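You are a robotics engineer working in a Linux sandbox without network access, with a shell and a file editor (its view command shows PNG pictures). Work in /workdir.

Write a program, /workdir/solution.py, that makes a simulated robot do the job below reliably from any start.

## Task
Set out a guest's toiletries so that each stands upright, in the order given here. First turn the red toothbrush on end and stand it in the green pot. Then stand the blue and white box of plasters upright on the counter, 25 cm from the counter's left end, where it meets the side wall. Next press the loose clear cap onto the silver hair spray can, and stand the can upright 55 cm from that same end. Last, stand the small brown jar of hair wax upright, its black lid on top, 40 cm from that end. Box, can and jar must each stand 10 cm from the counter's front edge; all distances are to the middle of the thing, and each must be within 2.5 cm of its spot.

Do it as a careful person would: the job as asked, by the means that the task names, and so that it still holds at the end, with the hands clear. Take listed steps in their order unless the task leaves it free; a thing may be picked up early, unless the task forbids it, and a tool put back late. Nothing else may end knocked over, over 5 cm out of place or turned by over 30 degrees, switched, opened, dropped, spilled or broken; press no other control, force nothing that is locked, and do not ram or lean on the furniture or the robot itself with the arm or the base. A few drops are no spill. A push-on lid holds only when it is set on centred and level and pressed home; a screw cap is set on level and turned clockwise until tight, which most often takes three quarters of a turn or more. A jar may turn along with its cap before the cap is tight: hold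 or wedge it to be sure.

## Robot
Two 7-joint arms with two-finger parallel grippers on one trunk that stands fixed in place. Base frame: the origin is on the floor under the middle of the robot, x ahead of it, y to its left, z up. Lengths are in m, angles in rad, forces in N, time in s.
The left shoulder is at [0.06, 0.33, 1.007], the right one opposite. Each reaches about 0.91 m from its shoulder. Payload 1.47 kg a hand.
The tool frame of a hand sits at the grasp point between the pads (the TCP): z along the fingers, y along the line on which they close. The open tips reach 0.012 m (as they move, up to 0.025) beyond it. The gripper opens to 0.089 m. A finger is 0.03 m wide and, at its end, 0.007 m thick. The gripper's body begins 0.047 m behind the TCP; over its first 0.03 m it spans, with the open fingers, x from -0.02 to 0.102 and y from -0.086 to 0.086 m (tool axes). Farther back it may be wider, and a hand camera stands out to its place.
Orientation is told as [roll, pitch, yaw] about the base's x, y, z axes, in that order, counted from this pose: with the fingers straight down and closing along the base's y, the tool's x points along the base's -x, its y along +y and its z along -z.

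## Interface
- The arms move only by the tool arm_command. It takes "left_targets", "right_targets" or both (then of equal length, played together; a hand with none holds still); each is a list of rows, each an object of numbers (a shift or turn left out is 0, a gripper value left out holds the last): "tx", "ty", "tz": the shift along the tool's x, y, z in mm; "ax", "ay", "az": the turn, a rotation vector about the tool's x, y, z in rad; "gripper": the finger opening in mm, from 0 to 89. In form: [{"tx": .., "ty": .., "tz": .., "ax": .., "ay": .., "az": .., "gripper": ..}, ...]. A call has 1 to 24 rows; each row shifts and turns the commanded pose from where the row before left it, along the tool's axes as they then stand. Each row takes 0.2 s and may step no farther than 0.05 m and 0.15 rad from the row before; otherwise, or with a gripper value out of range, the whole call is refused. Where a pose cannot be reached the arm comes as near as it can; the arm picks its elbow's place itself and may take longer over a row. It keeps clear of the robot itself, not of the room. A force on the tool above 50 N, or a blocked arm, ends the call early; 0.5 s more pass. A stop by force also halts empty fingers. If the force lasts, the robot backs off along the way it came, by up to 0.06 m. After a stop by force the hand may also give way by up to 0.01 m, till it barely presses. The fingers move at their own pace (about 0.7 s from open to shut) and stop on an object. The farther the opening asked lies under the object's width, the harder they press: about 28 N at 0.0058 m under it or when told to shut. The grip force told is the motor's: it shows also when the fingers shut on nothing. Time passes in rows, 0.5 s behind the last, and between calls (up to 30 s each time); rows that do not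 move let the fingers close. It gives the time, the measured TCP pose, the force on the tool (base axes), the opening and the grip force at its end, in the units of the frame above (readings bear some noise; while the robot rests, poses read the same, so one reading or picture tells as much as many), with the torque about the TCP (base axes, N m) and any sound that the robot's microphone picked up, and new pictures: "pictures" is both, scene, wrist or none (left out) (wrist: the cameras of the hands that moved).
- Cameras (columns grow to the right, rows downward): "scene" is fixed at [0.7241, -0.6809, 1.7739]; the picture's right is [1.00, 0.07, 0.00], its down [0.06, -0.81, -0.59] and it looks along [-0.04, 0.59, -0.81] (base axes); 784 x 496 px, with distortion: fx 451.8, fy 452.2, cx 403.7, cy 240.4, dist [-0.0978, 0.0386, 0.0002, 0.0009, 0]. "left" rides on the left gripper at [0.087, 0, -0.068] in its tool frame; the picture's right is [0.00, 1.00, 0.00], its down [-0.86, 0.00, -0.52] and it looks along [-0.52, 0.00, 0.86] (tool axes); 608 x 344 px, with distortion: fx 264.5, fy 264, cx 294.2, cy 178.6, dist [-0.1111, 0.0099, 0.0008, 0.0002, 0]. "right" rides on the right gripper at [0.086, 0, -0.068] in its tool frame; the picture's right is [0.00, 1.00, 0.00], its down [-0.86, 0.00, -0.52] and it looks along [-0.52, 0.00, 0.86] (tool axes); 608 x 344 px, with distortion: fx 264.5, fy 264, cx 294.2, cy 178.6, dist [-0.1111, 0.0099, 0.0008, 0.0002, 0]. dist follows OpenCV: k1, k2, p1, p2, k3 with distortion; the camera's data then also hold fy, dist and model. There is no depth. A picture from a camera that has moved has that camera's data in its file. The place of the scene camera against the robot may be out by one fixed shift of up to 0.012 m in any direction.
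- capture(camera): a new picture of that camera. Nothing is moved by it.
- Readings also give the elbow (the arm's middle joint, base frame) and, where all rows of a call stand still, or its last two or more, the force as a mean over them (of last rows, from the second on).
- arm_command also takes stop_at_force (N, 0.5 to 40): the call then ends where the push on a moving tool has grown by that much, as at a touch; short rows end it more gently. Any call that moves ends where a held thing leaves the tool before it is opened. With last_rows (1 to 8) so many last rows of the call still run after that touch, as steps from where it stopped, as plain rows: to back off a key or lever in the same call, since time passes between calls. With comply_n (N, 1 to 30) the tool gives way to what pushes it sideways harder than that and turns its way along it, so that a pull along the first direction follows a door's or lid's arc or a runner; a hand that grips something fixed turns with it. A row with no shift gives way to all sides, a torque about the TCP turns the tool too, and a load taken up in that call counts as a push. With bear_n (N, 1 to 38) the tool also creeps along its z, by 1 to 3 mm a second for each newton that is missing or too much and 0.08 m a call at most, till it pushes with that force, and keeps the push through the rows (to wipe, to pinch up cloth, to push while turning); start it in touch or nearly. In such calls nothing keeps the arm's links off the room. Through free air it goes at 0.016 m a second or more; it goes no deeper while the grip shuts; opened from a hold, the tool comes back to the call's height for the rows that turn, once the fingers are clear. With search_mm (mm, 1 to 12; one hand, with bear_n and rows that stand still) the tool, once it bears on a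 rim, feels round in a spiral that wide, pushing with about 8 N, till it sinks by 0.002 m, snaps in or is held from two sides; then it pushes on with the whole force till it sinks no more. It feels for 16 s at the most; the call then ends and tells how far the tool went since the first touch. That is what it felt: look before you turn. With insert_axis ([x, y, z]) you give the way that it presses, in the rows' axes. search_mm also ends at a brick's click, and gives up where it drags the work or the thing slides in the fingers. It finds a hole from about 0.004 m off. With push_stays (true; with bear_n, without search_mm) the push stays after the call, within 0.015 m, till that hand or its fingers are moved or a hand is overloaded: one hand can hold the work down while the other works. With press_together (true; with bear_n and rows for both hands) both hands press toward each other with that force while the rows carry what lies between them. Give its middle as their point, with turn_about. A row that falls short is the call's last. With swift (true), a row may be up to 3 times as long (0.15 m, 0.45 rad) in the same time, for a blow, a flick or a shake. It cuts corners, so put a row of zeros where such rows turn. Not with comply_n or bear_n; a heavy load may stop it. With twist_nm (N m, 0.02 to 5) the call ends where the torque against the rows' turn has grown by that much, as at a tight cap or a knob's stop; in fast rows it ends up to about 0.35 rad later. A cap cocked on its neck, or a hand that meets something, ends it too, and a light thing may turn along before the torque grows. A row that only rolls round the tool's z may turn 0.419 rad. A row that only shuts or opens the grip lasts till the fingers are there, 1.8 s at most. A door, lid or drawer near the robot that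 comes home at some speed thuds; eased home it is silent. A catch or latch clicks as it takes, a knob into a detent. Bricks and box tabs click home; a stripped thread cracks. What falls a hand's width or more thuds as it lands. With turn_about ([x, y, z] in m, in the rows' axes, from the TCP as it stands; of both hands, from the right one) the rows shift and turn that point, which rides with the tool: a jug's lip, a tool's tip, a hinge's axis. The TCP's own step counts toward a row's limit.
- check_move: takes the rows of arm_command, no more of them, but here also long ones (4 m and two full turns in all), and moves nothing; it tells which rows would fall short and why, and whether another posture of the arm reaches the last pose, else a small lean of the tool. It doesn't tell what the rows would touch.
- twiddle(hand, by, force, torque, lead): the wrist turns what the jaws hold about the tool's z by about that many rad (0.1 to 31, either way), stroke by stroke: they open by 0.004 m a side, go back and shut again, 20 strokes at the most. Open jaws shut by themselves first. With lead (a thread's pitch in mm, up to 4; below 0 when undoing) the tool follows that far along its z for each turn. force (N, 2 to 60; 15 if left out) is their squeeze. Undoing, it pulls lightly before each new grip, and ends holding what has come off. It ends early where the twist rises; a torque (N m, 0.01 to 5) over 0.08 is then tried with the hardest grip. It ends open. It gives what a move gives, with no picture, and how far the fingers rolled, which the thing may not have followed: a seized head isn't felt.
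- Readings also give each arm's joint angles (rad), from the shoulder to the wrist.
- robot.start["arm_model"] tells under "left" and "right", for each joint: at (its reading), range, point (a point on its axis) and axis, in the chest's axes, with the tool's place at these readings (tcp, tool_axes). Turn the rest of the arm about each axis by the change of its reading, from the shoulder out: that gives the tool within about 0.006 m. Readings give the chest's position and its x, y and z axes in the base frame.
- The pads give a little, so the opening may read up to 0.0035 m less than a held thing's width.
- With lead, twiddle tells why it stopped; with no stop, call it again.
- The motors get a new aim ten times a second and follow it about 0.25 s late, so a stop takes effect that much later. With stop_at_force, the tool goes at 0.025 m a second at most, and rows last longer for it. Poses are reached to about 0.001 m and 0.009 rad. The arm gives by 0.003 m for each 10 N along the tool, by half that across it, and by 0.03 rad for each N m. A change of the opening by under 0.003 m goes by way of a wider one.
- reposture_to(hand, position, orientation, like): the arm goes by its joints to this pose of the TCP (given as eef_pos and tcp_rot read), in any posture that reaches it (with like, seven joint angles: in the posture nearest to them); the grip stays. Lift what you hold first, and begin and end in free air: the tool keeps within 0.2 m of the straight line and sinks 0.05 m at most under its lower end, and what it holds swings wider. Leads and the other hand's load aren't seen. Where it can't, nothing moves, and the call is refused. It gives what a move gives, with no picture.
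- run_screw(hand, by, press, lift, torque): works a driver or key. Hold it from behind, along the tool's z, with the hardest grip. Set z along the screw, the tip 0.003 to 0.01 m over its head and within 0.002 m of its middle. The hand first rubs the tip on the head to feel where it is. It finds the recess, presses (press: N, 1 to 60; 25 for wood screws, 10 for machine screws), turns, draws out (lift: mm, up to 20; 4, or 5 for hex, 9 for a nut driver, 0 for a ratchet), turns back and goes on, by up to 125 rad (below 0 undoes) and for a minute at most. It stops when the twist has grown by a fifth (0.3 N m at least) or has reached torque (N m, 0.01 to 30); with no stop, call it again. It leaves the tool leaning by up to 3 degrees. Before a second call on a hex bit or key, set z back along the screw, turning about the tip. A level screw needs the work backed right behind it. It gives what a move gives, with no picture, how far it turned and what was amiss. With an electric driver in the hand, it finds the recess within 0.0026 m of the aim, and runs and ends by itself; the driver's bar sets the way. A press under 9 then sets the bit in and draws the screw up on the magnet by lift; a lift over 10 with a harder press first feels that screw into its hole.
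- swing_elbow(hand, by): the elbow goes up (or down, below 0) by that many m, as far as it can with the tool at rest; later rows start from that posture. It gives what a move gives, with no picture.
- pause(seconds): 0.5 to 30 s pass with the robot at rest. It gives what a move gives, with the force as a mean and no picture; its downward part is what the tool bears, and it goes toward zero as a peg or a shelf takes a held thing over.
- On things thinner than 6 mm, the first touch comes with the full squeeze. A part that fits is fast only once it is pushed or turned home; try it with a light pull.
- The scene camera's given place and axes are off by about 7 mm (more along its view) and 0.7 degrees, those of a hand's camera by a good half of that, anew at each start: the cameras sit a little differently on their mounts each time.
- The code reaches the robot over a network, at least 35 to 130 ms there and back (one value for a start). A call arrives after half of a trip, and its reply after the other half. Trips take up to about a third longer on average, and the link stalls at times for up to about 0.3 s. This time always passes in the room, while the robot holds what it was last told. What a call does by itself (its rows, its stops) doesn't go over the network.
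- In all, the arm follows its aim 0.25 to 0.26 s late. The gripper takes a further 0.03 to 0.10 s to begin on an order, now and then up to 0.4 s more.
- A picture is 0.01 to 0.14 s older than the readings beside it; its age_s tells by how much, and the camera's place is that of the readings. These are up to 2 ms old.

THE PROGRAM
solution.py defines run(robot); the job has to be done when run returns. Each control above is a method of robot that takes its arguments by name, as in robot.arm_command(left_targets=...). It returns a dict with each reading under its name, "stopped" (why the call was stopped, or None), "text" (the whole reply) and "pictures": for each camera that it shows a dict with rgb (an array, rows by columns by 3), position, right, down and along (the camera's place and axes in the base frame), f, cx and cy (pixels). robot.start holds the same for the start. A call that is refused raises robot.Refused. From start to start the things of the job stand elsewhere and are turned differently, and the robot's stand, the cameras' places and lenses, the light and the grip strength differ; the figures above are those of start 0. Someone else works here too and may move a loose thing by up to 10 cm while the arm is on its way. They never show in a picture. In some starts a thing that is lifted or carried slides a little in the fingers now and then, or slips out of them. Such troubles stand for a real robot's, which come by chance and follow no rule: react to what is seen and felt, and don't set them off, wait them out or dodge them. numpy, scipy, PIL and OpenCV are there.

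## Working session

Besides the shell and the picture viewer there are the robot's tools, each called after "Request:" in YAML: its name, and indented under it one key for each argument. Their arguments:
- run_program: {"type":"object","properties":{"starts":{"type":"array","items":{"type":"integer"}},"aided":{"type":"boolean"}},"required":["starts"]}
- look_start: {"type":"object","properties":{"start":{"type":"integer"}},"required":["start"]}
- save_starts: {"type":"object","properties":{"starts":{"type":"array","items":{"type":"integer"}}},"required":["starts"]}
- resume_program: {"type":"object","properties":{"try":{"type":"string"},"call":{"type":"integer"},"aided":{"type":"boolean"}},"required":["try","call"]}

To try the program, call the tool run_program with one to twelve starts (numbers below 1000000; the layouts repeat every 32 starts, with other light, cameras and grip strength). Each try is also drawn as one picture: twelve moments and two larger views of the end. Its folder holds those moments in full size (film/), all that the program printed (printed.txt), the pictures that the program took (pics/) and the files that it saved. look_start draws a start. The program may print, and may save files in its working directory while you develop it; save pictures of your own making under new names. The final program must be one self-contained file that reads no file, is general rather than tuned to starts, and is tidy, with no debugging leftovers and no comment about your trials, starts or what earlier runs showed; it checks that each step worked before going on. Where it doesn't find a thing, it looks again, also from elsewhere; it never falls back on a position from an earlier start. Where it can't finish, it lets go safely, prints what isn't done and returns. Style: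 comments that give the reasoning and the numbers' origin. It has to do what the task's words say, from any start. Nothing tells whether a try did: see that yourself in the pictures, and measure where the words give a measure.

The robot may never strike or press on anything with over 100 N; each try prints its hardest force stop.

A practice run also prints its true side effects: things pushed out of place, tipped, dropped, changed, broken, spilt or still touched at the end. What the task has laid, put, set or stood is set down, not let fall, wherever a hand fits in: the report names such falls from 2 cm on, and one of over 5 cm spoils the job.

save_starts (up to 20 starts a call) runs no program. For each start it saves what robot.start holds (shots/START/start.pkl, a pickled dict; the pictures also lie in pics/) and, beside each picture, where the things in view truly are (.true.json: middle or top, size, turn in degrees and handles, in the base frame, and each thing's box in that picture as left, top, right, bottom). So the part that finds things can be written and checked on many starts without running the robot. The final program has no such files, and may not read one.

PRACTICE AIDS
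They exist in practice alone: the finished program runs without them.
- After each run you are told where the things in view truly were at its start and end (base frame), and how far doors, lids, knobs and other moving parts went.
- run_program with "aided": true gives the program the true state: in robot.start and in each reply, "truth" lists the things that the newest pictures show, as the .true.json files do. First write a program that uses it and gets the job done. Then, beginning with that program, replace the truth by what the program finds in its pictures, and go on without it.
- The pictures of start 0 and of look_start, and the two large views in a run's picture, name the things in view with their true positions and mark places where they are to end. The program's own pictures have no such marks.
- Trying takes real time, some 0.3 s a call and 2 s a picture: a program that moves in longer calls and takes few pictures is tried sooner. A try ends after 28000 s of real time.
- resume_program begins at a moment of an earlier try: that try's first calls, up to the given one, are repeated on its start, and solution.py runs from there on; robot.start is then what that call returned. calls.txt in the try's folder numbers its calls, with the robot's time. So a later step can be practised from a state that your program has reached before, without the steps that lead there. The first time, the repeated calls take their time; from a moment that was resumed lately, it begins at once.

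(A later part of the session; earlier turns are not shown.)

Request:
run_program:
  starts: [3116,3117,3118,3119,3120,3121,3122,3123,3124,3125,3126,3127]

```text
start 3116: the program ran to its end; ended at 248 s after 129 calls; force stops 0; side effects: none; picture: runs/075_start3116/film.png
truly, at the start (base frame, m): toothbrush middle [0.498, -0.113, 0.824], turned 94.0 degrees; toothbrush pot top [0.636, -0.237, 0.822], turned -62.0 degrees; box of plasters middle [0.651, 0.391, 0.868], turned -40.0 degrees; short counter top [0.815, 0.27, 0.816], turned -90.0 degrees; hair spray can middle [0.54, 0.025, 0.91], turned 93.0 degrees; hair wax tin middle [0.63, 0.18, 0.85], turned -90.0 degrees; spray button middle [0.54, 0.025, 1.013], slid to -0.0 (shut 0.0, open 0.003); toothbrush pot middle [0.636, -0.237, 0.866], turned -62.0 degrees; wax tin lid middle [0.63, 0.18, 0.88], turned -90.0 degrees
truly, at the end (base frame, m): toothbrush middle [0.649, -0.215, 0.916], turned 61.0 degrees; toothbrush pot top [0.636, -0.237, 0.822], turned -62.0 degrees; box of plasters middle [0.534, 0.329, 0.868], turned -90.0 degrees; short counter top [0.815, 0.27, 0.816], turned -90.0 degrees; hair spray can middle [0.533, 0.026, 0.91], turned 93.0 degrees; hair wax tin middle [0.534, 0.178, 0.85], turned -90.0 degrees; spray button middle [0.533, 0.026, 1.013], slid to -0.0 (shut 0.0, open 0.003); hair spray cap middle [0.533, 0.026, 0.997], turned 15.0 degrees; wax tin lid middle [0.534, 0.178, 0.88], turned -90.0 degrees; nail brush middle [0.78, 0.18, 0.833], turned -5.0 degrees; sponge middle [0.78, 0.07, 0.832]
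truly, parts that move: spray button slides from 0 (shut) to 3 (open) mm: -0 at the start, -0 to -0 on the way, -0 at the end; left cupboard door turns from 0 (shut) to 95 (open) degrees: 0 at the start, 0 to 0 on the way, 0 at the end; top towel drawer slides from 0 (shut) to 400 (open) mm: 0 at the start, 0 to 0 on the way, 0 at the end; soap pump slides from 0 (shut) to 15 (open) mm: -0 at the start, -0 to -0 on the way, -0 at the end; second towel drawer slides from 0 (shut) to 400 (open) mm: 0 at the start, 0 to 0 on the way, 0 at the end
Done: the toothbrush stands in the pot, and box, capped can and jar stand on their spots.

start 3117: the program ran to its end; ended at 275 s after 137 calls; force stops 0; side effects: none; picture: runs/075_start3117/film.png
truly, at the start (base frame, m): toothbrush middle [0.438, -0.424, 0.824], turned 96.0 degrees; toothbrush pot top [0.607, -0.209, 0.822], turned -28.0 degrees; box of plasters middle [0.565, 0.319, 0.868], turned -40.0 degrees; short counter top [0.765, 0.22, 0.816], turned -90.0 degrees; hair spray can middle [0.446, 0.07, 0.91], turned -54.0 degrees; hair wax tin middle [0.58, 0.13, 0.85], turned -90.0 degrees; spray button middle [0.446, 0.07, 1.013], slid to -0.0 (shut 0.0, open 0.003); wax tin lid middle [0.58, 0.13, 0.88], turned -90.0 degrees; hair spray cap middle [0.58, 0.23, 0.846], turned -90.0 degrees; toothbrush pot middle [0.607, -0.209, 0.866], turned -28.0 degrees
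truly, at the end (base frame, m): toothbrush middle [0.601, -0.184, 0.916], turned 106.0 degrees; toothbrush pot top [0.607, -0.209, 0.822], turned -28.0 degrees; box of plasters middle [0.48, 0.282, 0.868], turned -90.0 degrees; short counter top [0.765, 0.22, 0.816], turned -90.0 degrees; hair spray can middle [0.477, -0.017, 0.91], turned -39.0 degrees; hair wax tin middle [0.479, 0.132, 0.85], turned -90.0 degrees; spray button middle [0.477, -0.017, 1.013], slid to -0.0 (shut 0.0, open 0.003); hair spray cap middle [0.477, -0.017, 0.997], turned -164.0 degrees; wax tin lid middle [0.479, 0.132, 0.88], turned -90.0 degrees; nail brush middle [0.73, 0.13, 0.833], turned -5.0 degrees; sponge middle [0.73, 0.02, 0.832]
truly, parts that move: spray button slides from 0 (shut) to 3 (open) mm: -0 at the start, -0 to -0 on the way, -0 at the end; left cupboard door turns from 0 (shut) to 95 (open) degrees: 0 at the start, 0 to 0 on the way, 0 at the end; soap pump slides from 0 (shut) to 15 (open) mm: -0 at the start, -0 to -0 on the way, -0 at the end; drain stopper slides from 0 (shut) to 11 (open) mm: -0 at the start, -0 to -0 on the way, -0 at the end; top towel drawer slides from 0 (shut) to 400 (open) mm: 0 at the start, 0 to 0 on the way, 0 at the end; second towel drawer slides from 0 (shut) to 400 (open) mm: 0 at the start, 0 to 0 on the way, 0 at the end
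Starting anew, as the brush has moved.
Done: the toothbrush stands in the pot, and box, capped can and jar stand on their spots.

start 3118: the program ran to its end; ended at 298 s after 152 calls; force stops 0; side effects: none; picture: runs/075_start3118/film.png
truly, at the start (base frame, m): toothbrush middle [0.378, -0.376, 0.824], turned -52.0 degrees; toothbrush pot top [0.517, -0.213, 0.822], turned -175.0 degrees; box of plasters middle [0.356, 0.326, 0.868], turned -40.0 degrees; short counter top [0.715, 0.22, 0.816], turned -90.0 degrees; hair spray can middle [0.386, -0.037, 0.91], turned 56.0 degrees; hair wax tin middle [0.53, 0.13, 0.85], turned -90.0 degrees; spray button middle [0.386, -0.037, 1.013], slid to -0.0 (shut 0.0, open 0.003); wax tin lid middle [0.53, 0.13, 0.88], turned -90.0 degrees; hair spray cap middle [0.53, 0.23, 0.846], turned -90.0 degrees; toothbrush pot middle [0.517, -0.213, 0.866], turned -175.0 degrees
truly, at the end (base frame, m): toothbrush middle [0.51, -0.188, 0.916], turned 105.0 degrees; toothbrush pot top [0.517, -0.213, 0.822], turned -175.0 degrees; box of plasters middle [0.428, 0.285, 0.868], turned -90.0 degrees; short counter top [0.715, 0.22, 0.816], turned -90.0 degrees; hair spray can middle [0.429, -0.016, 0.91], turned 55.0 degrees; hair wax tin middle [0.429, 0.132, 0.85], turned -90.0 degrees; spray button middle [0.429, -0.016, 1.013], slid to -0.0 (shut 0.0, open 0.003); hair spray cap middle [0.429, -0.016, 0.997], turned -177.0 degrees; wax tin lid middle [0.429, 0.132, 0.88], turned -90.0 degrees; nail brush middle [0.68, 0.13, 0.833], turned -5.0 degrees; sponge middle [0.68, 0.02, 0.832]; toothbrush pot middle [0.517, -0.213, 0.866], turned -175.0 degrees
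truly, parts that move: spray button slides from 0 (shut) to 3 (open) mm: -0 at the start, -0 to -0 on the way, -0 at the end; left cupboard door turns from 0 (shut) to 95 (open) degrees: 0 at the start, 0 to 0 on the way, 0 at the end; soap pump slides from 0 (shut) to 15 (open) mm: -0 at the start, -0 to -0 on the way, -0 at the end; spray bottle trigger turns from 0 (shut) to 20 (open) degrees: -0 at the start, -0 to -0 on the way, -0 at the end; top towel drawer slides from 0 (shut) to 400 (open) mm: 0 at the start, 0 to 0 on the way, 0 at the end; second towel drawer slides from 0 (shut) to 400 (open) mm: 0 at the start, 0 to 0 on the way, 0 at the end
Starting anew, as the brush slipped out of the fingers.
Done: the toothbrush stands in the pot, and box, capped can and jar stand on their spots.

start 3119: the program ran to its end; ended at 272 s after 140 calls; force stops 0; side effects: none; picture: runs/075_start3119/film.png
truly, at the start (base frame, m): toothbrush middle [0.552, -0.143, 0.824], turned -152.0 degrees; toothbrush pot top [0.516, -0.31, 0.822], turned -89.0 degrees; box of plasters middle [0.45, 0.177, 0.868], turned -40.0 degrees; short counter top [0.765, 0.22, 0.816], turned -90.0 degrees; hair spray can middle [0.497, 0.071, 0.91], turned -19.0 degrees; hair wax tin middle [0.58, 0.13, 0.85], turned -90.0 degrees; spray button middle [0.497, 0.071, 1.013], slid to -0.0 (shut 0.0, open 0.003); wax tin lid middle [0.58, 0.13, 0.88], turned -90.0 degrees; toothbrush pot middle [0.516, -0.31, 0.866], turned -89.0 degrees; hair spray cap middle [0.58, 0.23, 0.846], turned -90.0 degrees
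truly, at the end (base frame, m): toothbrush middle [0.525, -0.286, 0.916], turned 72.0 degrees; toothbrush pot top [0.516, -0.31, 0.822], turned -89.0 degrees; box of plasters middle [0.481, 0.286, 0.868], turned -90.0 degrees; short counter top [0.765, 0.22, 0.816], turned -90.0 degrees; hair spray can middle [0.481, -0.019, 0.91], turned 25.0 degrees; hair wax tin middle [0.482, 0.131, 0.85], turned -75.0 degrees; spray button middle [0.481, -0.019, 1.013], slid to -0.0 (shut 0.0, open 0.003); hair spray cap middle [0.481, -0.019, 0.997], turned -135.0 degrees; wax tin lid middle [0.482, 0.131, 0.88], turned -75.0 degrees; toothbrush pot middle [0.516, -0.31, 0.866], turned -89.0 degrees; nail brush middle [0.73, 0.13, 0.833], turned -5.0 degrees; sponge middle [0.73, 0.02, 0.832]
truly, parts that move: spray button slides from 0 (shut) to 3 (open) mm: -0 at the start, -0 to -0 on the way, -0 at the end; left cupboard door turns from 0 (shut) to 95 (open) degrees: 0 at the start, 0 to 0 on the way, 0 at the end; top towel drawer slides from 0 (shut) to 400 (open) mm: 0 at the start, 0 to 0 on the way, 0 at the end; second towel drawer slides from 0 (shut) to 400 (open) mm: 0 at the start, 0 to 0 on the way, 0 at the end
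Starting anew, as the brush has moved.
Done: the toothbrush stands in the pot, and box, capped can and jar stand on their spots.

start 3120: the program ran to its end; ended at 324 s after 169 calls; force stops 0; side effects: none; picture: runs/075_start3120/film.png
truly, at the start (base frame, m): toothbrush middle [0.443, -0.217, 0.824], turned -6.0 degrees; toothbrush pot top [0.52, -0.324, 0.822], turned 155.0 degrees; box of plasters middle [0.492, 0.426, 0.868], turned -40.0 degrees; short counter top [0.715, 0.22, 0.816], turned -90.0 degrees; hair spray can middle [0.41, -0.013, 0.91], turned -156.0 degrees; hair wax tin middle [0.53, 0.13, 0.85], turned -90.0 degrees; spray button middle [0.41, -0.013, 1.013], slid to -0.0 (shut 0.0, open 0.003); toothbrush pot middle [0.52, -0.324, 0.866], turned 155.0 degrees; wax tin lid middle [0.53, 0.13, 0.88], turned -90.0 degrees; hair spray cap middle [0.53, 0.23, 0.846], turned -90.0 degrees
truly, at the end (base frame, m): toothbrush middle [0.538, -0.343, 0.917], turned -35.0 degrees; toothbrush pot top [0.52, -0.324, 0.822], turned 155.0 degrees; box of plasters middle [0.431, 0.288, 0.868], turned -90.0 degrees; short counter top [0.715, 0.22, 0.816], turned -90.0 degrees; hair spray can middle [0.427, -0.019, 0.91], turned -156.0 degrees; hair wax tin middle [0.431, 0.131, 0.85], turned -90.0 degrees; spray button middle [0.427, -0.019, 1.013], slid to -0.0 (shut 0.0, open 0.003); hair spray cap middle [0.427, -0.019, 0.997], turned -178.0 degrees; wax tin lid middle [0.431, 0.131, 0.88], turned -90.0 degrees; toothbrush pot middle [0.52, -0.324, 0.866], turned 155.0 degrees; nail brush middle [0.68, 0.13, 0.833], turned -5.0 degrees; sponge middle [0.68, 0.02, 0.832]
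truly, parts that move: spray button slides from 0 (shut) to 3 (open) mm: -0 at the start, -0 to -0 on the way, -0 at the end; left cupboard door turns from 0 (shut) to 95 (open) degrees: 0 at the start, 0 to 0 on the way, 0 at the end; soap pump slides from 0 (shut) to 15 (open) mm: -0 at the start, -0 to -0 on the way, -0 at the end; spray bottle trigger turns from 0 (shut) to 20 (open) degrees: -0 at the start, -0 to -0 on the way, -0 at the end; top towel drawer slides from 0 (shut) to 400 (open) mm: 0 at the start, 0 to 0 on the way, 0 at the end; second towel drawer slides from 0 (shut) to 400 (open) mm: 0 at the start, 0 to 0 on the way, 0 at the end
Starting anew, as the brush has moved.
Starting anew, as the brush has moved.
Done: the toothbrush stands in the pot, and box, capped can and jar stand on their spots.

start 3121: the program ran to its end; ended at 264 s after 129 calls; force stops 0; side effects: none; picture: runs/075_start3121/film.png
truly, at the start (base frame, m): toothbrush middle [0.47, -0.318, 0.824], turned -175.0 degrees; toothbrush pot top [0.553, -0.206, 0.822], turned 160.0 degrees; box of plasters middle [0.498, 0.451, 0.868], turned -40.0 degrees; short counter top [0.765, 0.22, 0.816], turned -90.0 degrees; hair spray can middle [0.632, 0.013, 0.91], turned 93.0 degrees; hair wax tin middle [0.58, 0.13, 0.85], turned -90.0 degrees; spray button middle [0.632, 0.013, 1.013], slid to -0.0 (shut 0.0, open 0.003); toothbrush pot middle [0.553, -0.206, 0.866], turned 160.0 degrees; wax tin lid middle [0.58, 0.13, 0.88], turned -90.0 degrees; hair spray cap middle [0.58, 0.23, 0.846], turned -90.0 degrees
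truly, at the end (base frame, m): toothbrush middle [0.546, -0.181, 0.916], turned 110.0 degrees; toothbrush pot top [0.553, -0.206, 0.822], turned 160.0 degrees; box of plasters middle [0.478, 0.28, 0.868], turned -90.0 degrees; short counter top [0.765, 0.22, 0.816], turned -90.0 degrees; hair spray can middle [0.48, -0.021, 0.91], turned 168.0 degrees; hair wax tin middle [0.48, 0.129, 0.85], turned -90.0 degrees; spray button middle [0.48, -0.021, 1.013], slid to -0.0 (shut 0.0, open 0.003); hair spray cap middle [0.48, -0.021, 0.997], turned -179.0 degrees; wax tin lid middle [0.48, 0.129, 0.88], turned -90.0 degrees; nail brush middle [0.73, 0.13, 0.833], turned -5.0 degrees; sponge middle [0.73, 0.02, 0.832]
truly, parts that move: spray button slides from 0 (shut) to 3 (open) mm: -0 at the start, -0 to -0 on the way, -0 at the end; left cupboard door turns from 0 (shut) to 95 (open) degrees: 0 at the start, 0 to 0 on the way, 0 at the end; soap pump slides from 0 (shut) to 15 (open) mm: -0 at the start, -0 to -0 on the way, -0 at the end; top towel drawer slides from 0 (shut) to 400 (open) mm: 0 at the start, 0 to 0 on the way, 0 at the end; second towel drawer slides from 0 (shut) to 400 (open) mm: 0 at the start, 0 to 0 on the way, 0 at the end; spray bottle trigger turns from 0 (shut) to 20 (open) degrees: -0 at the start, -0 to -0 on the way, -0 at the end
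Done: the toothbrush stands in the pot, and box, capped can and jar stand on their spots.

start 3122: the program ran to its end; ended at 251 s after 125 calls; force stops 0; side effects: none; picture: runs/075_start3122/film.png
truly, at the start (base frame, m): toothbrush middle [0.573, -0.249, 0.824], turned -148.0 degrees; box of plasters middle [0.551, 0.391, 0.868], turned -40.0 degrees; short counter top [0.815, 0.27, 0.816], turned -90.0 degrees; hair spray can middle [0.452, 0.028, 0.91], turned -80.0 degrees; hair wax tin middle [0.63, 0.18, 0.85], turned -90.0 degrees; spray button middle [0.452, 0.028, 1.013], slid to -0.0 (shut 0.0, open 0.003); toothbrush pot middle [0.609, -0.096, 0.866], turned -145.0 degrees; wax tin lid middle [0.63, 0.18, 0.88], turned -90.0 degrees; hair spray cap middle [0.63, 0.28, 0.846], turned -90.0 degrees
truly, at the end (base frame, m): toothbrush middle [0.61, -0.07, 0.916], turned 86.0 degrees; toothbrush pot top [0.609, -0.096, 0.822], turned -145.0 degrees; box of plasters middle [0.533, 0.333, 0.868], turned -90.0 degrees; short counter top [0.815, 0.27, 0.816], turned -90.0 degrees; hair spray can middle [0.532, 0.03, 0.91], turned -79.0 degrees; hair wax tin middle [0.532, 0.18, 0.85], turned -90.0 degrees; spray button middle [0.532, 0.03, 1.013], slid to -0.0 (shut 0.0, open 0.003); hair spray cap middle [0.532, 0.03, 0.997], turned 16.0 degrees; wax tin lid middle [0.532, 0.18, 0.88], turned -90.0 degrees; nail brush middle [0.78, 0.18, 0.833], turned -5.0 degrees; toothbrush pot middle [0.609, -0.096, 0.866], turned -145.0 degrees; sponge middle [0.78, 0.07, 0.832]
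truly, parts that move: spray button slides from 0 (shut) to 3 (open) mm: -0 at the start, -0 to -0 on the way, -0 at the end; left cupboard door turns from 0 (shut) to 95 (open) degrees: 0 at the start, 0 to 0 on the way, 0 at the end; soap pump slides from 0 (shut) to 15 (open) mm: -0 at the start, -0 to -0 on the way, -0 at the end; top towel drawer slides from 0 (shut) to 400 (open) mm: 0 at the start, 0 to 0 on the way, 0 at the end; second towel drawer slides from 0 (shut) to 400 (open) mm: 0 at the start, 0 to 0 on the way, 0 at the end
Done: the toothbrush stands in the pot, and box, capped can and jar stand on their spots.

start 3123: the program ran to its end; ended at 246 s after 126 calls; force stops 0; side effects: none; picture: runs/075_start3123/film.png
truly, at the start (base frame, m): toothbrush middle [0.533, -0.362, 0.824], turned 119.0 degrees; toothbrush pot top [0.595, -0.191, 0.822], turned -157.0 degrees; box of plasters middle [0.54, 0.501, 0.868], turned -40.0 degrees; short counter top [0.765, 0.27, 0.816], turned -90.0 degrees; hair spray can middle [0.527, 0.082, 0.91], turned 70.0 degrees; hair wax tin middle [0.58, 0.18, 0.85], turned -90.0 degrees; spray button middle [0.527, 0.082, 1.013], slid to -0.0 (shut 0.0, open 0.003); toothbrush pot middle [0.595, -0.191, 0.866], turned -157.0 degrees; wax tin lid middle [0.58, 0.18, 0.88], turned -90.0 degrees; hair spray cap middle [0.58, 0.28, 0.846], turned -90.0 degrees
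truly, at the end (base frame, m): toothbrush middle [0.589, -0.166, 0.916], turned 102.0 degrees; toothbrush pot top [0.595, -0.191, 0.822], turned -157.0 degrees; box of plasters middle [0.482, 0.328, 0.868], turned -90.0 degrees; short counter top [0.765, 0.27, 0.816], turned -90.0 degrees; hair spray can middle [0.482, 0.032, 0.91], turned 70.0 degrees; hair wax tin middle [0.482, 0.181, 0.85], turned -90.0 degrees; spray button middle [0.482, 0.032, 1.013], slid to -0.0 (shut 0.0, open 0.003); hair spray cap middle [0.482, 0.032, 0.997], turned -179.0 degrees; wax tin lid middle [0.482, 0.181, 0.88], turned -90.0 degrees; nail brush middle [0.73, 0.18, 0.833], turned -5.0 degrees; sponge middle [0.73, 0.07, 0.832]
truly, parts that move: spray button slides from 0 (shut) to 3 (open) mm: -0 at the start, -0 to -0 on the way, -0 at the end; left cupboard door turns from 0 (shut) to 95 (open) degrees: 0 at the start, 0 to 0 on the way, 0 at the end; drain stopper slides from 0 (shut) to 11 (open) mm: -0 at the start, -0 to -0 on the way, -0 at the end; soap pump slides from 0 (shut) to 15 (open) mm: -0 at the start, -0 to -0 on the way, -0 at the end; top towel drawer slides from 0 (shut) to 400 (open) mm: 0 at the start, 0 to 0 on the way, 0 at the end; second towel drawer slides from 0 (shut) to 400 (open) mm: 0 at the start, 0 to 0 on the way, 0 at the end
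Done: the toothbrush stands in the pot, and box, capped can and jar stand on their spots.

start 3124: the program ran to its end; ended at 283 s after 137 calls; force stops 0; side effects: none; picture: runs/075_start3124/film.png
truly, at the start (base frame, m): toothbrush middle [0.474, -0.263, 0.824], turned 114.0 degrees; toothbrush pot top [0.601, -0.283, 0.822], turned 57.0 degrees; box of plasters middle [0.416, 0.337, 0.868], turned -40.0 degrees; short counter top [0.765, 0.22, 0.816], turned -90.0 degrees; hair spray can middle [0.432, -0.004, 0.91], turned -139.0 degrees; hair wax tin middle [0.58, 0.13, 0.85], turned -90.0 degrees; spray button middle [0.432, -0.004, 1.013], slid to -0.0 (shut 0.0, open 0.003); wax tin lid middle [0.58, 0.13, 0.88], turned -90.0 degrees; hair spray cap middle [0.58, 0.23, 0.846], turned -90.0 degrees; toothbrush pot middle [0.601, -0.283, 0.866], turned 57.0 degrees
truly, at the end (base frame, m): toothbrush middle [0.603, -0.257, 0.917], turned 90.0 degrees; toothbrush pot top [0.601, -0.283, 0.822], turned 57.0 degrees; box of plasters middle [0.479, 0.293, 0.868], turned -90.0 degrees; short counter top [0.765, 0.22, 0.816], turned -90.0 degrees; hair spray can middle [0.478, -0.017, 0.91], turned -139.0 degrees; hair wax tin middle [0.48, 0.132, 0.85], turned -90.0 degrees; spray button middle [0.478, -0.017, 1.013], slid to -0.0 (shut 0.0, open 0.003); hair spray cap middle [0.478, -0.017, 0.997], turned -178.0 degrees; wax tin lid middle [0.48, 0.132, 0.88], turned -90.0 degrees; nail brush middle [0.73, 0.13, 0.833], turned -5.0 degrees; sponge middle [0.73, 0.02, 0.832]
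truly, parts that move: spray button slides from 0 (shut) to 3 (open) mm: -0 at the start, -0 to -0 on the way, -0 at the end; left cupboard door turns from 0 (shut) to 95 (open) degrees: 0 at the start, 0 to 0 on the way, 0 at the end; soap pump slides from 0 (shut) to 15 (open) mm: -0 at the start, -0 to -0 on the way, -0 at the end; drain stopper slides from 0 (shut) to 11 (open) mm: -0 at the start, -0 to -0 on the way, -0 at the end; top towel drawer slides from 0 (shut) to 400 (open) mm: 0 at the start, 0 to 0 on the way, 0 at the end; second towel drawer slides from 0 (shut) to 400 (open) mm: 0 at the start, 0 to 0 on the way, 0 at the end
Starting anew, as the brush has moved.
Done: the toothbrush stands in the pot, and box, capped can and jar stand on their spots.

start 3125: the program ran to its end; ended at 277 s after 132 calls; force stops 0; side effects: none; picture: runs/075_start3125/film.png
truly, at the start (base frame, m): toothbrush middle [0.442, -0.184, 0.824], turned -65.0 degrees; toothbrush pot top [0.568, -0.051, 0.822], turned 175.0 degrees; box of plasters middle [0.504, 0.253, 0.868], turned -40.0 degrees; short counter top [0.765, 0.27, 0.816], turned -90.0 degrees; hair spray can middle [0.51, 0.033, 0.91], turned -167.0 degrees; hair wax tin middle [0.58, 0.18, 0.85], turned -90.0 degrees; spray button middle [0.51, 0.033, 1.013], slid to -0.0 (shut 0.0, open 0.003); toothbrush pot middle [0.568, -0.051, 0.866], turned 175.0 degrees; wax tin lid middle [0.58, 0.18, 0.88], turned -90.0 degrees
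truly, at the end (base frame, m): toothbrush middle [0.577, -0.026, 0.916], turned 78.0 degrees; toothbrush pot top [0.568, -0.051, 0.822], turned 175.0 degrees; box of plasters middle [0.479, 0.34, 0.868], turned -90.0 degrees; short counter top [0.765, 0.27, 0.816], turned -90.0 degrees; hair spray can middle [0.479, 0.038, 0.91], turned -166.0 degrees; hair wax tin middle [0.48, 0.187, 0.85], turned -75.0 degrees; spray button middle [0.479, 0.038, 1.013], slid to -0.0 (shut 0.0, open 0.003); hair spray cap middle [0.479, 0.038, 0.997], turned 76.0 degrees; wax tin lid middle [0.48, 0.187, 0.88], turned -75.0 degrees; toothbrush pot middle [0.568, -0.051, 0.866], turned 175.0 degrees; nail brush middle [0.73, 0.18, 0.833], turned -5.0 degrees; sponge middle [0.73, 0.07, 0.832]
truly, parts that move: spray button slides from 0 (shut) to 3 (open) mm: -0 at the start, -0 to -0 on the way, -0 at the end; left cupboard door turns from 0 (shut) to 95 (open) degrees: 0 at the start, 0 to 0 on the way, 0 at the end; soap pump slides from 0 (shut) to 15 (open) mm: -0 at the start, -0 to -0 on the way, -0 at the end; top towel drawer slides from 0 (shut) to 400 (open) mm: 0 at the start, 0 to 0 on the way, 0 at the end; second towel drawer slides from 0 (shut) to 400 (open) mm: 0 at the start, 0 to 0 on the way, 0 at the end
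Done: the toothbrush stands in the pot, and box, capped can and jar stand on their spots.

start 3126: the program ran to its end; ended at 274 s after 129 calls; force stops 0; side effects: none; picture: runs/075_start3126/film.png
truly, at the start (base frame, m): toothbrush middle [0.467, -0.377, 0.824], turned 78.0 degrees; toothbrush pot top [0.564, -0.278, 0.822], turned 101.0 degrees; box of plasters middle [0.527, 0.397, 0.868], turned -40.0 degrees; short counter top [0.715, 0.22, 0.816], turned -90.0 degrees; hair spray can middle [0.433, -0.054, 0.91], turned 82.0 degrees; hair wax tin middle [0.53, 0.13, 0.85], turned -90.0 degrees; spray button middle [0.433, -0.054, 1.013], slid to -0.0 (shut 0.0, open 0.003); toothbrush pot middle [0.564, -0.278, 0.866], turned 101.0 degrees; wax tin lid middle [0.53, 0.13, 0.88], turned -90.0 degrees; hair spray cap middle [0.53, 0.23, 0.846], turned -90.0 degrees
truly, at the end (base frame, m): toothbrush middle [0.572, -0.253, 0.917], turned 71.0 degrees; toothbrush pot top [0.564, -0.278, 0.822], turned 101.0 degrees; box of plasters middle [0.433, 0.284, 0.868], turned -90.0 degrees; short counter top [0.715, 0.22, 0.816], turned -90.0 degrees; hair spray can middle [0.43, -0.019, 0.91], turned 82.0 degrees; hair wax tin middle [0.434, 0.13, 0.85], turned -90.0 degrees; spray button middle [0.43, -0.019, 1.013], slid to -0.0 (shut 0.0, open 0.003); hair spray cap middle [0.43, -0.019, 0.997], turned 165.0 degrees; wax tin lid middle [0.434, 0.13, 0.88], turned -90.0 degrees; nail brush middle [0.68, 0.13, 0.833], turned -5.0 degrees; sponge middle [0.68, 0.02, 0.832]; toothbrush pot middle [0.564, -0.278, 0.866], turned 101.0 degrees
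truly, parts that move: spray button slides from 0 (shut) to 3 (open) mm: -0 at the start, -0 to -0 on the way, -0 at the end; left cupboard door turns from 0 (shut) to 95 (open) degrees: 0 at the start, 0 to 0 on the way, 0 at the end; drain stopper slides from 0 (shut) to 11 (open) mm: -0 at the start, -0 to -0 on the way, -0 at the end; soap pump slides from 0 (shut) to 15 (open) mm: -0 at the start, -0 to -0 on the way, -0 at the end; top towel drawer slides from 0 (shut) to 400 (open) mm: 0 at the start, 0 to 0 on the way, 0 at the end; second towel drawer slides from 0 (shut) to 400 (open) mm: 0 at the start, 0 to 0 on the way, 0 at the end
Done: the toothbrush stands in the pot, and box, capped can and jar stand on their spots.

start 3127: the program ran to its end; ended at 284 s after 132 calls; force stops 0; side effects: none; picture: runs/075_start3127/film.png
truly, at the start (base frame, m): toothbrush middle [0.331, -0.076, 0.824], turned 107.0 degrees; toothbrush pot top [0.498, -0.16, 0.822], turned -79.0 degrees; box of plasters middle [0.579, 0.479, 0.868], turned -40.0 degrees; short counter top [0.665, 0.22, 0.816], turned -90.0 degrees; hair spray can middle [0.396, 0.142, 0.91], turned -107.0 degrees; hair wax tin middle [0.48, 0.13, 0.85], turned -90.0 degrees; spray button middle [0.396, 0.142, 1.013], slid to -0.0 (shut 0.0, open 0.003); wax tin lid middle [0.48, 0.13, 0.88], turned -90.0 degrees; hair spray cap middle [0.48, 0.23, 0.846], turned -90.0 degrees; toothbrush pot middle [0.498, -0.16, 0.866], turned -79.0 degrees
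truly, at the end (base frame, m): toothbrush middle [0.502, -0.135, 0.916], turned 98.0 degrees; box of plasters middle [0.378, 0.279, 0.868], turned 90.0 degrees; short counter top [0.665, 0.22, 0.816], turned -90.0 degrees; hair spray can middle [0.384, -0.025, 0.91], turned 148.0 degrees; hair wax tin middle [0.387, 0.131, 0.85], turned -83.0 degrees; spray button middle [0.384, -0.025, 1.013], slid to -0.0 (shut 0.0, open 0.003); hair spray cap middle [0.384, -0.025, 0.997], turned 165.0 degrees; wax tin lid middle [0.387, 0.131, 0.88], turned -83.0 degrees; nail brush middle [0.63, 0.13, 0.833], turned -5.0 degrees; sponge middle [0.63, 0.02, 0.832]; toothbrush pot middle [0.498, -0.16, 0.866], turned -79.0 degrees
truly, parts that move: spray button slides from 0 (shut) to 3 (open) mm: -0 at the start, -0 to -0 on the way, -0 at the end; top towel drawer slides from 0 (shut) to 400 (open) mm: 0 at the start, 0 to 0 on the way, 0 at the end; soap pump slides from 0 (shut) to 15 (open) mm: -0 at the start, -0 to -0 on the way, -0 at the end; shower gel bottle flip lid turns from 0 (shut) to 150 (open) degrees: -0 at the start, -0 to -0 on the way, -0 at the end; conditioner bottle flip lid turns from 0 (shut) to 150 (open) degrees: -0 at the start, -0 to -0 on the way, -0 at the end
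Done: the toothbrush stands in the pot, and box, capped can and jar stand on their spots.
```

```bash
cd /workdir; cmp solution.py runs/075_start3127/solution.py && cmp solution.py runs/073_start3092/solution.py && echo "same file as tried"; grep -n "open(\|truth\|pickle\|imwrite\|time\.sleep" solution.py; cat runs/07[345]_start*/printed.txt | sort | uniq -c; grep -l "has moved" runs/07[345]_start*/printed.txt | wc -l
```

```text
same file as tried
     36 Done: the toothbrush stands in the pot, and box, capped can and jar stand on their spots.
      2 Starting anew, as the box has moved.
      7 Starting anew, as the brush has moved.
      5 Starting anew, as the brush slipped out of the fingers.
      1 Starting anew, as the fingers missed the brush.
7
```

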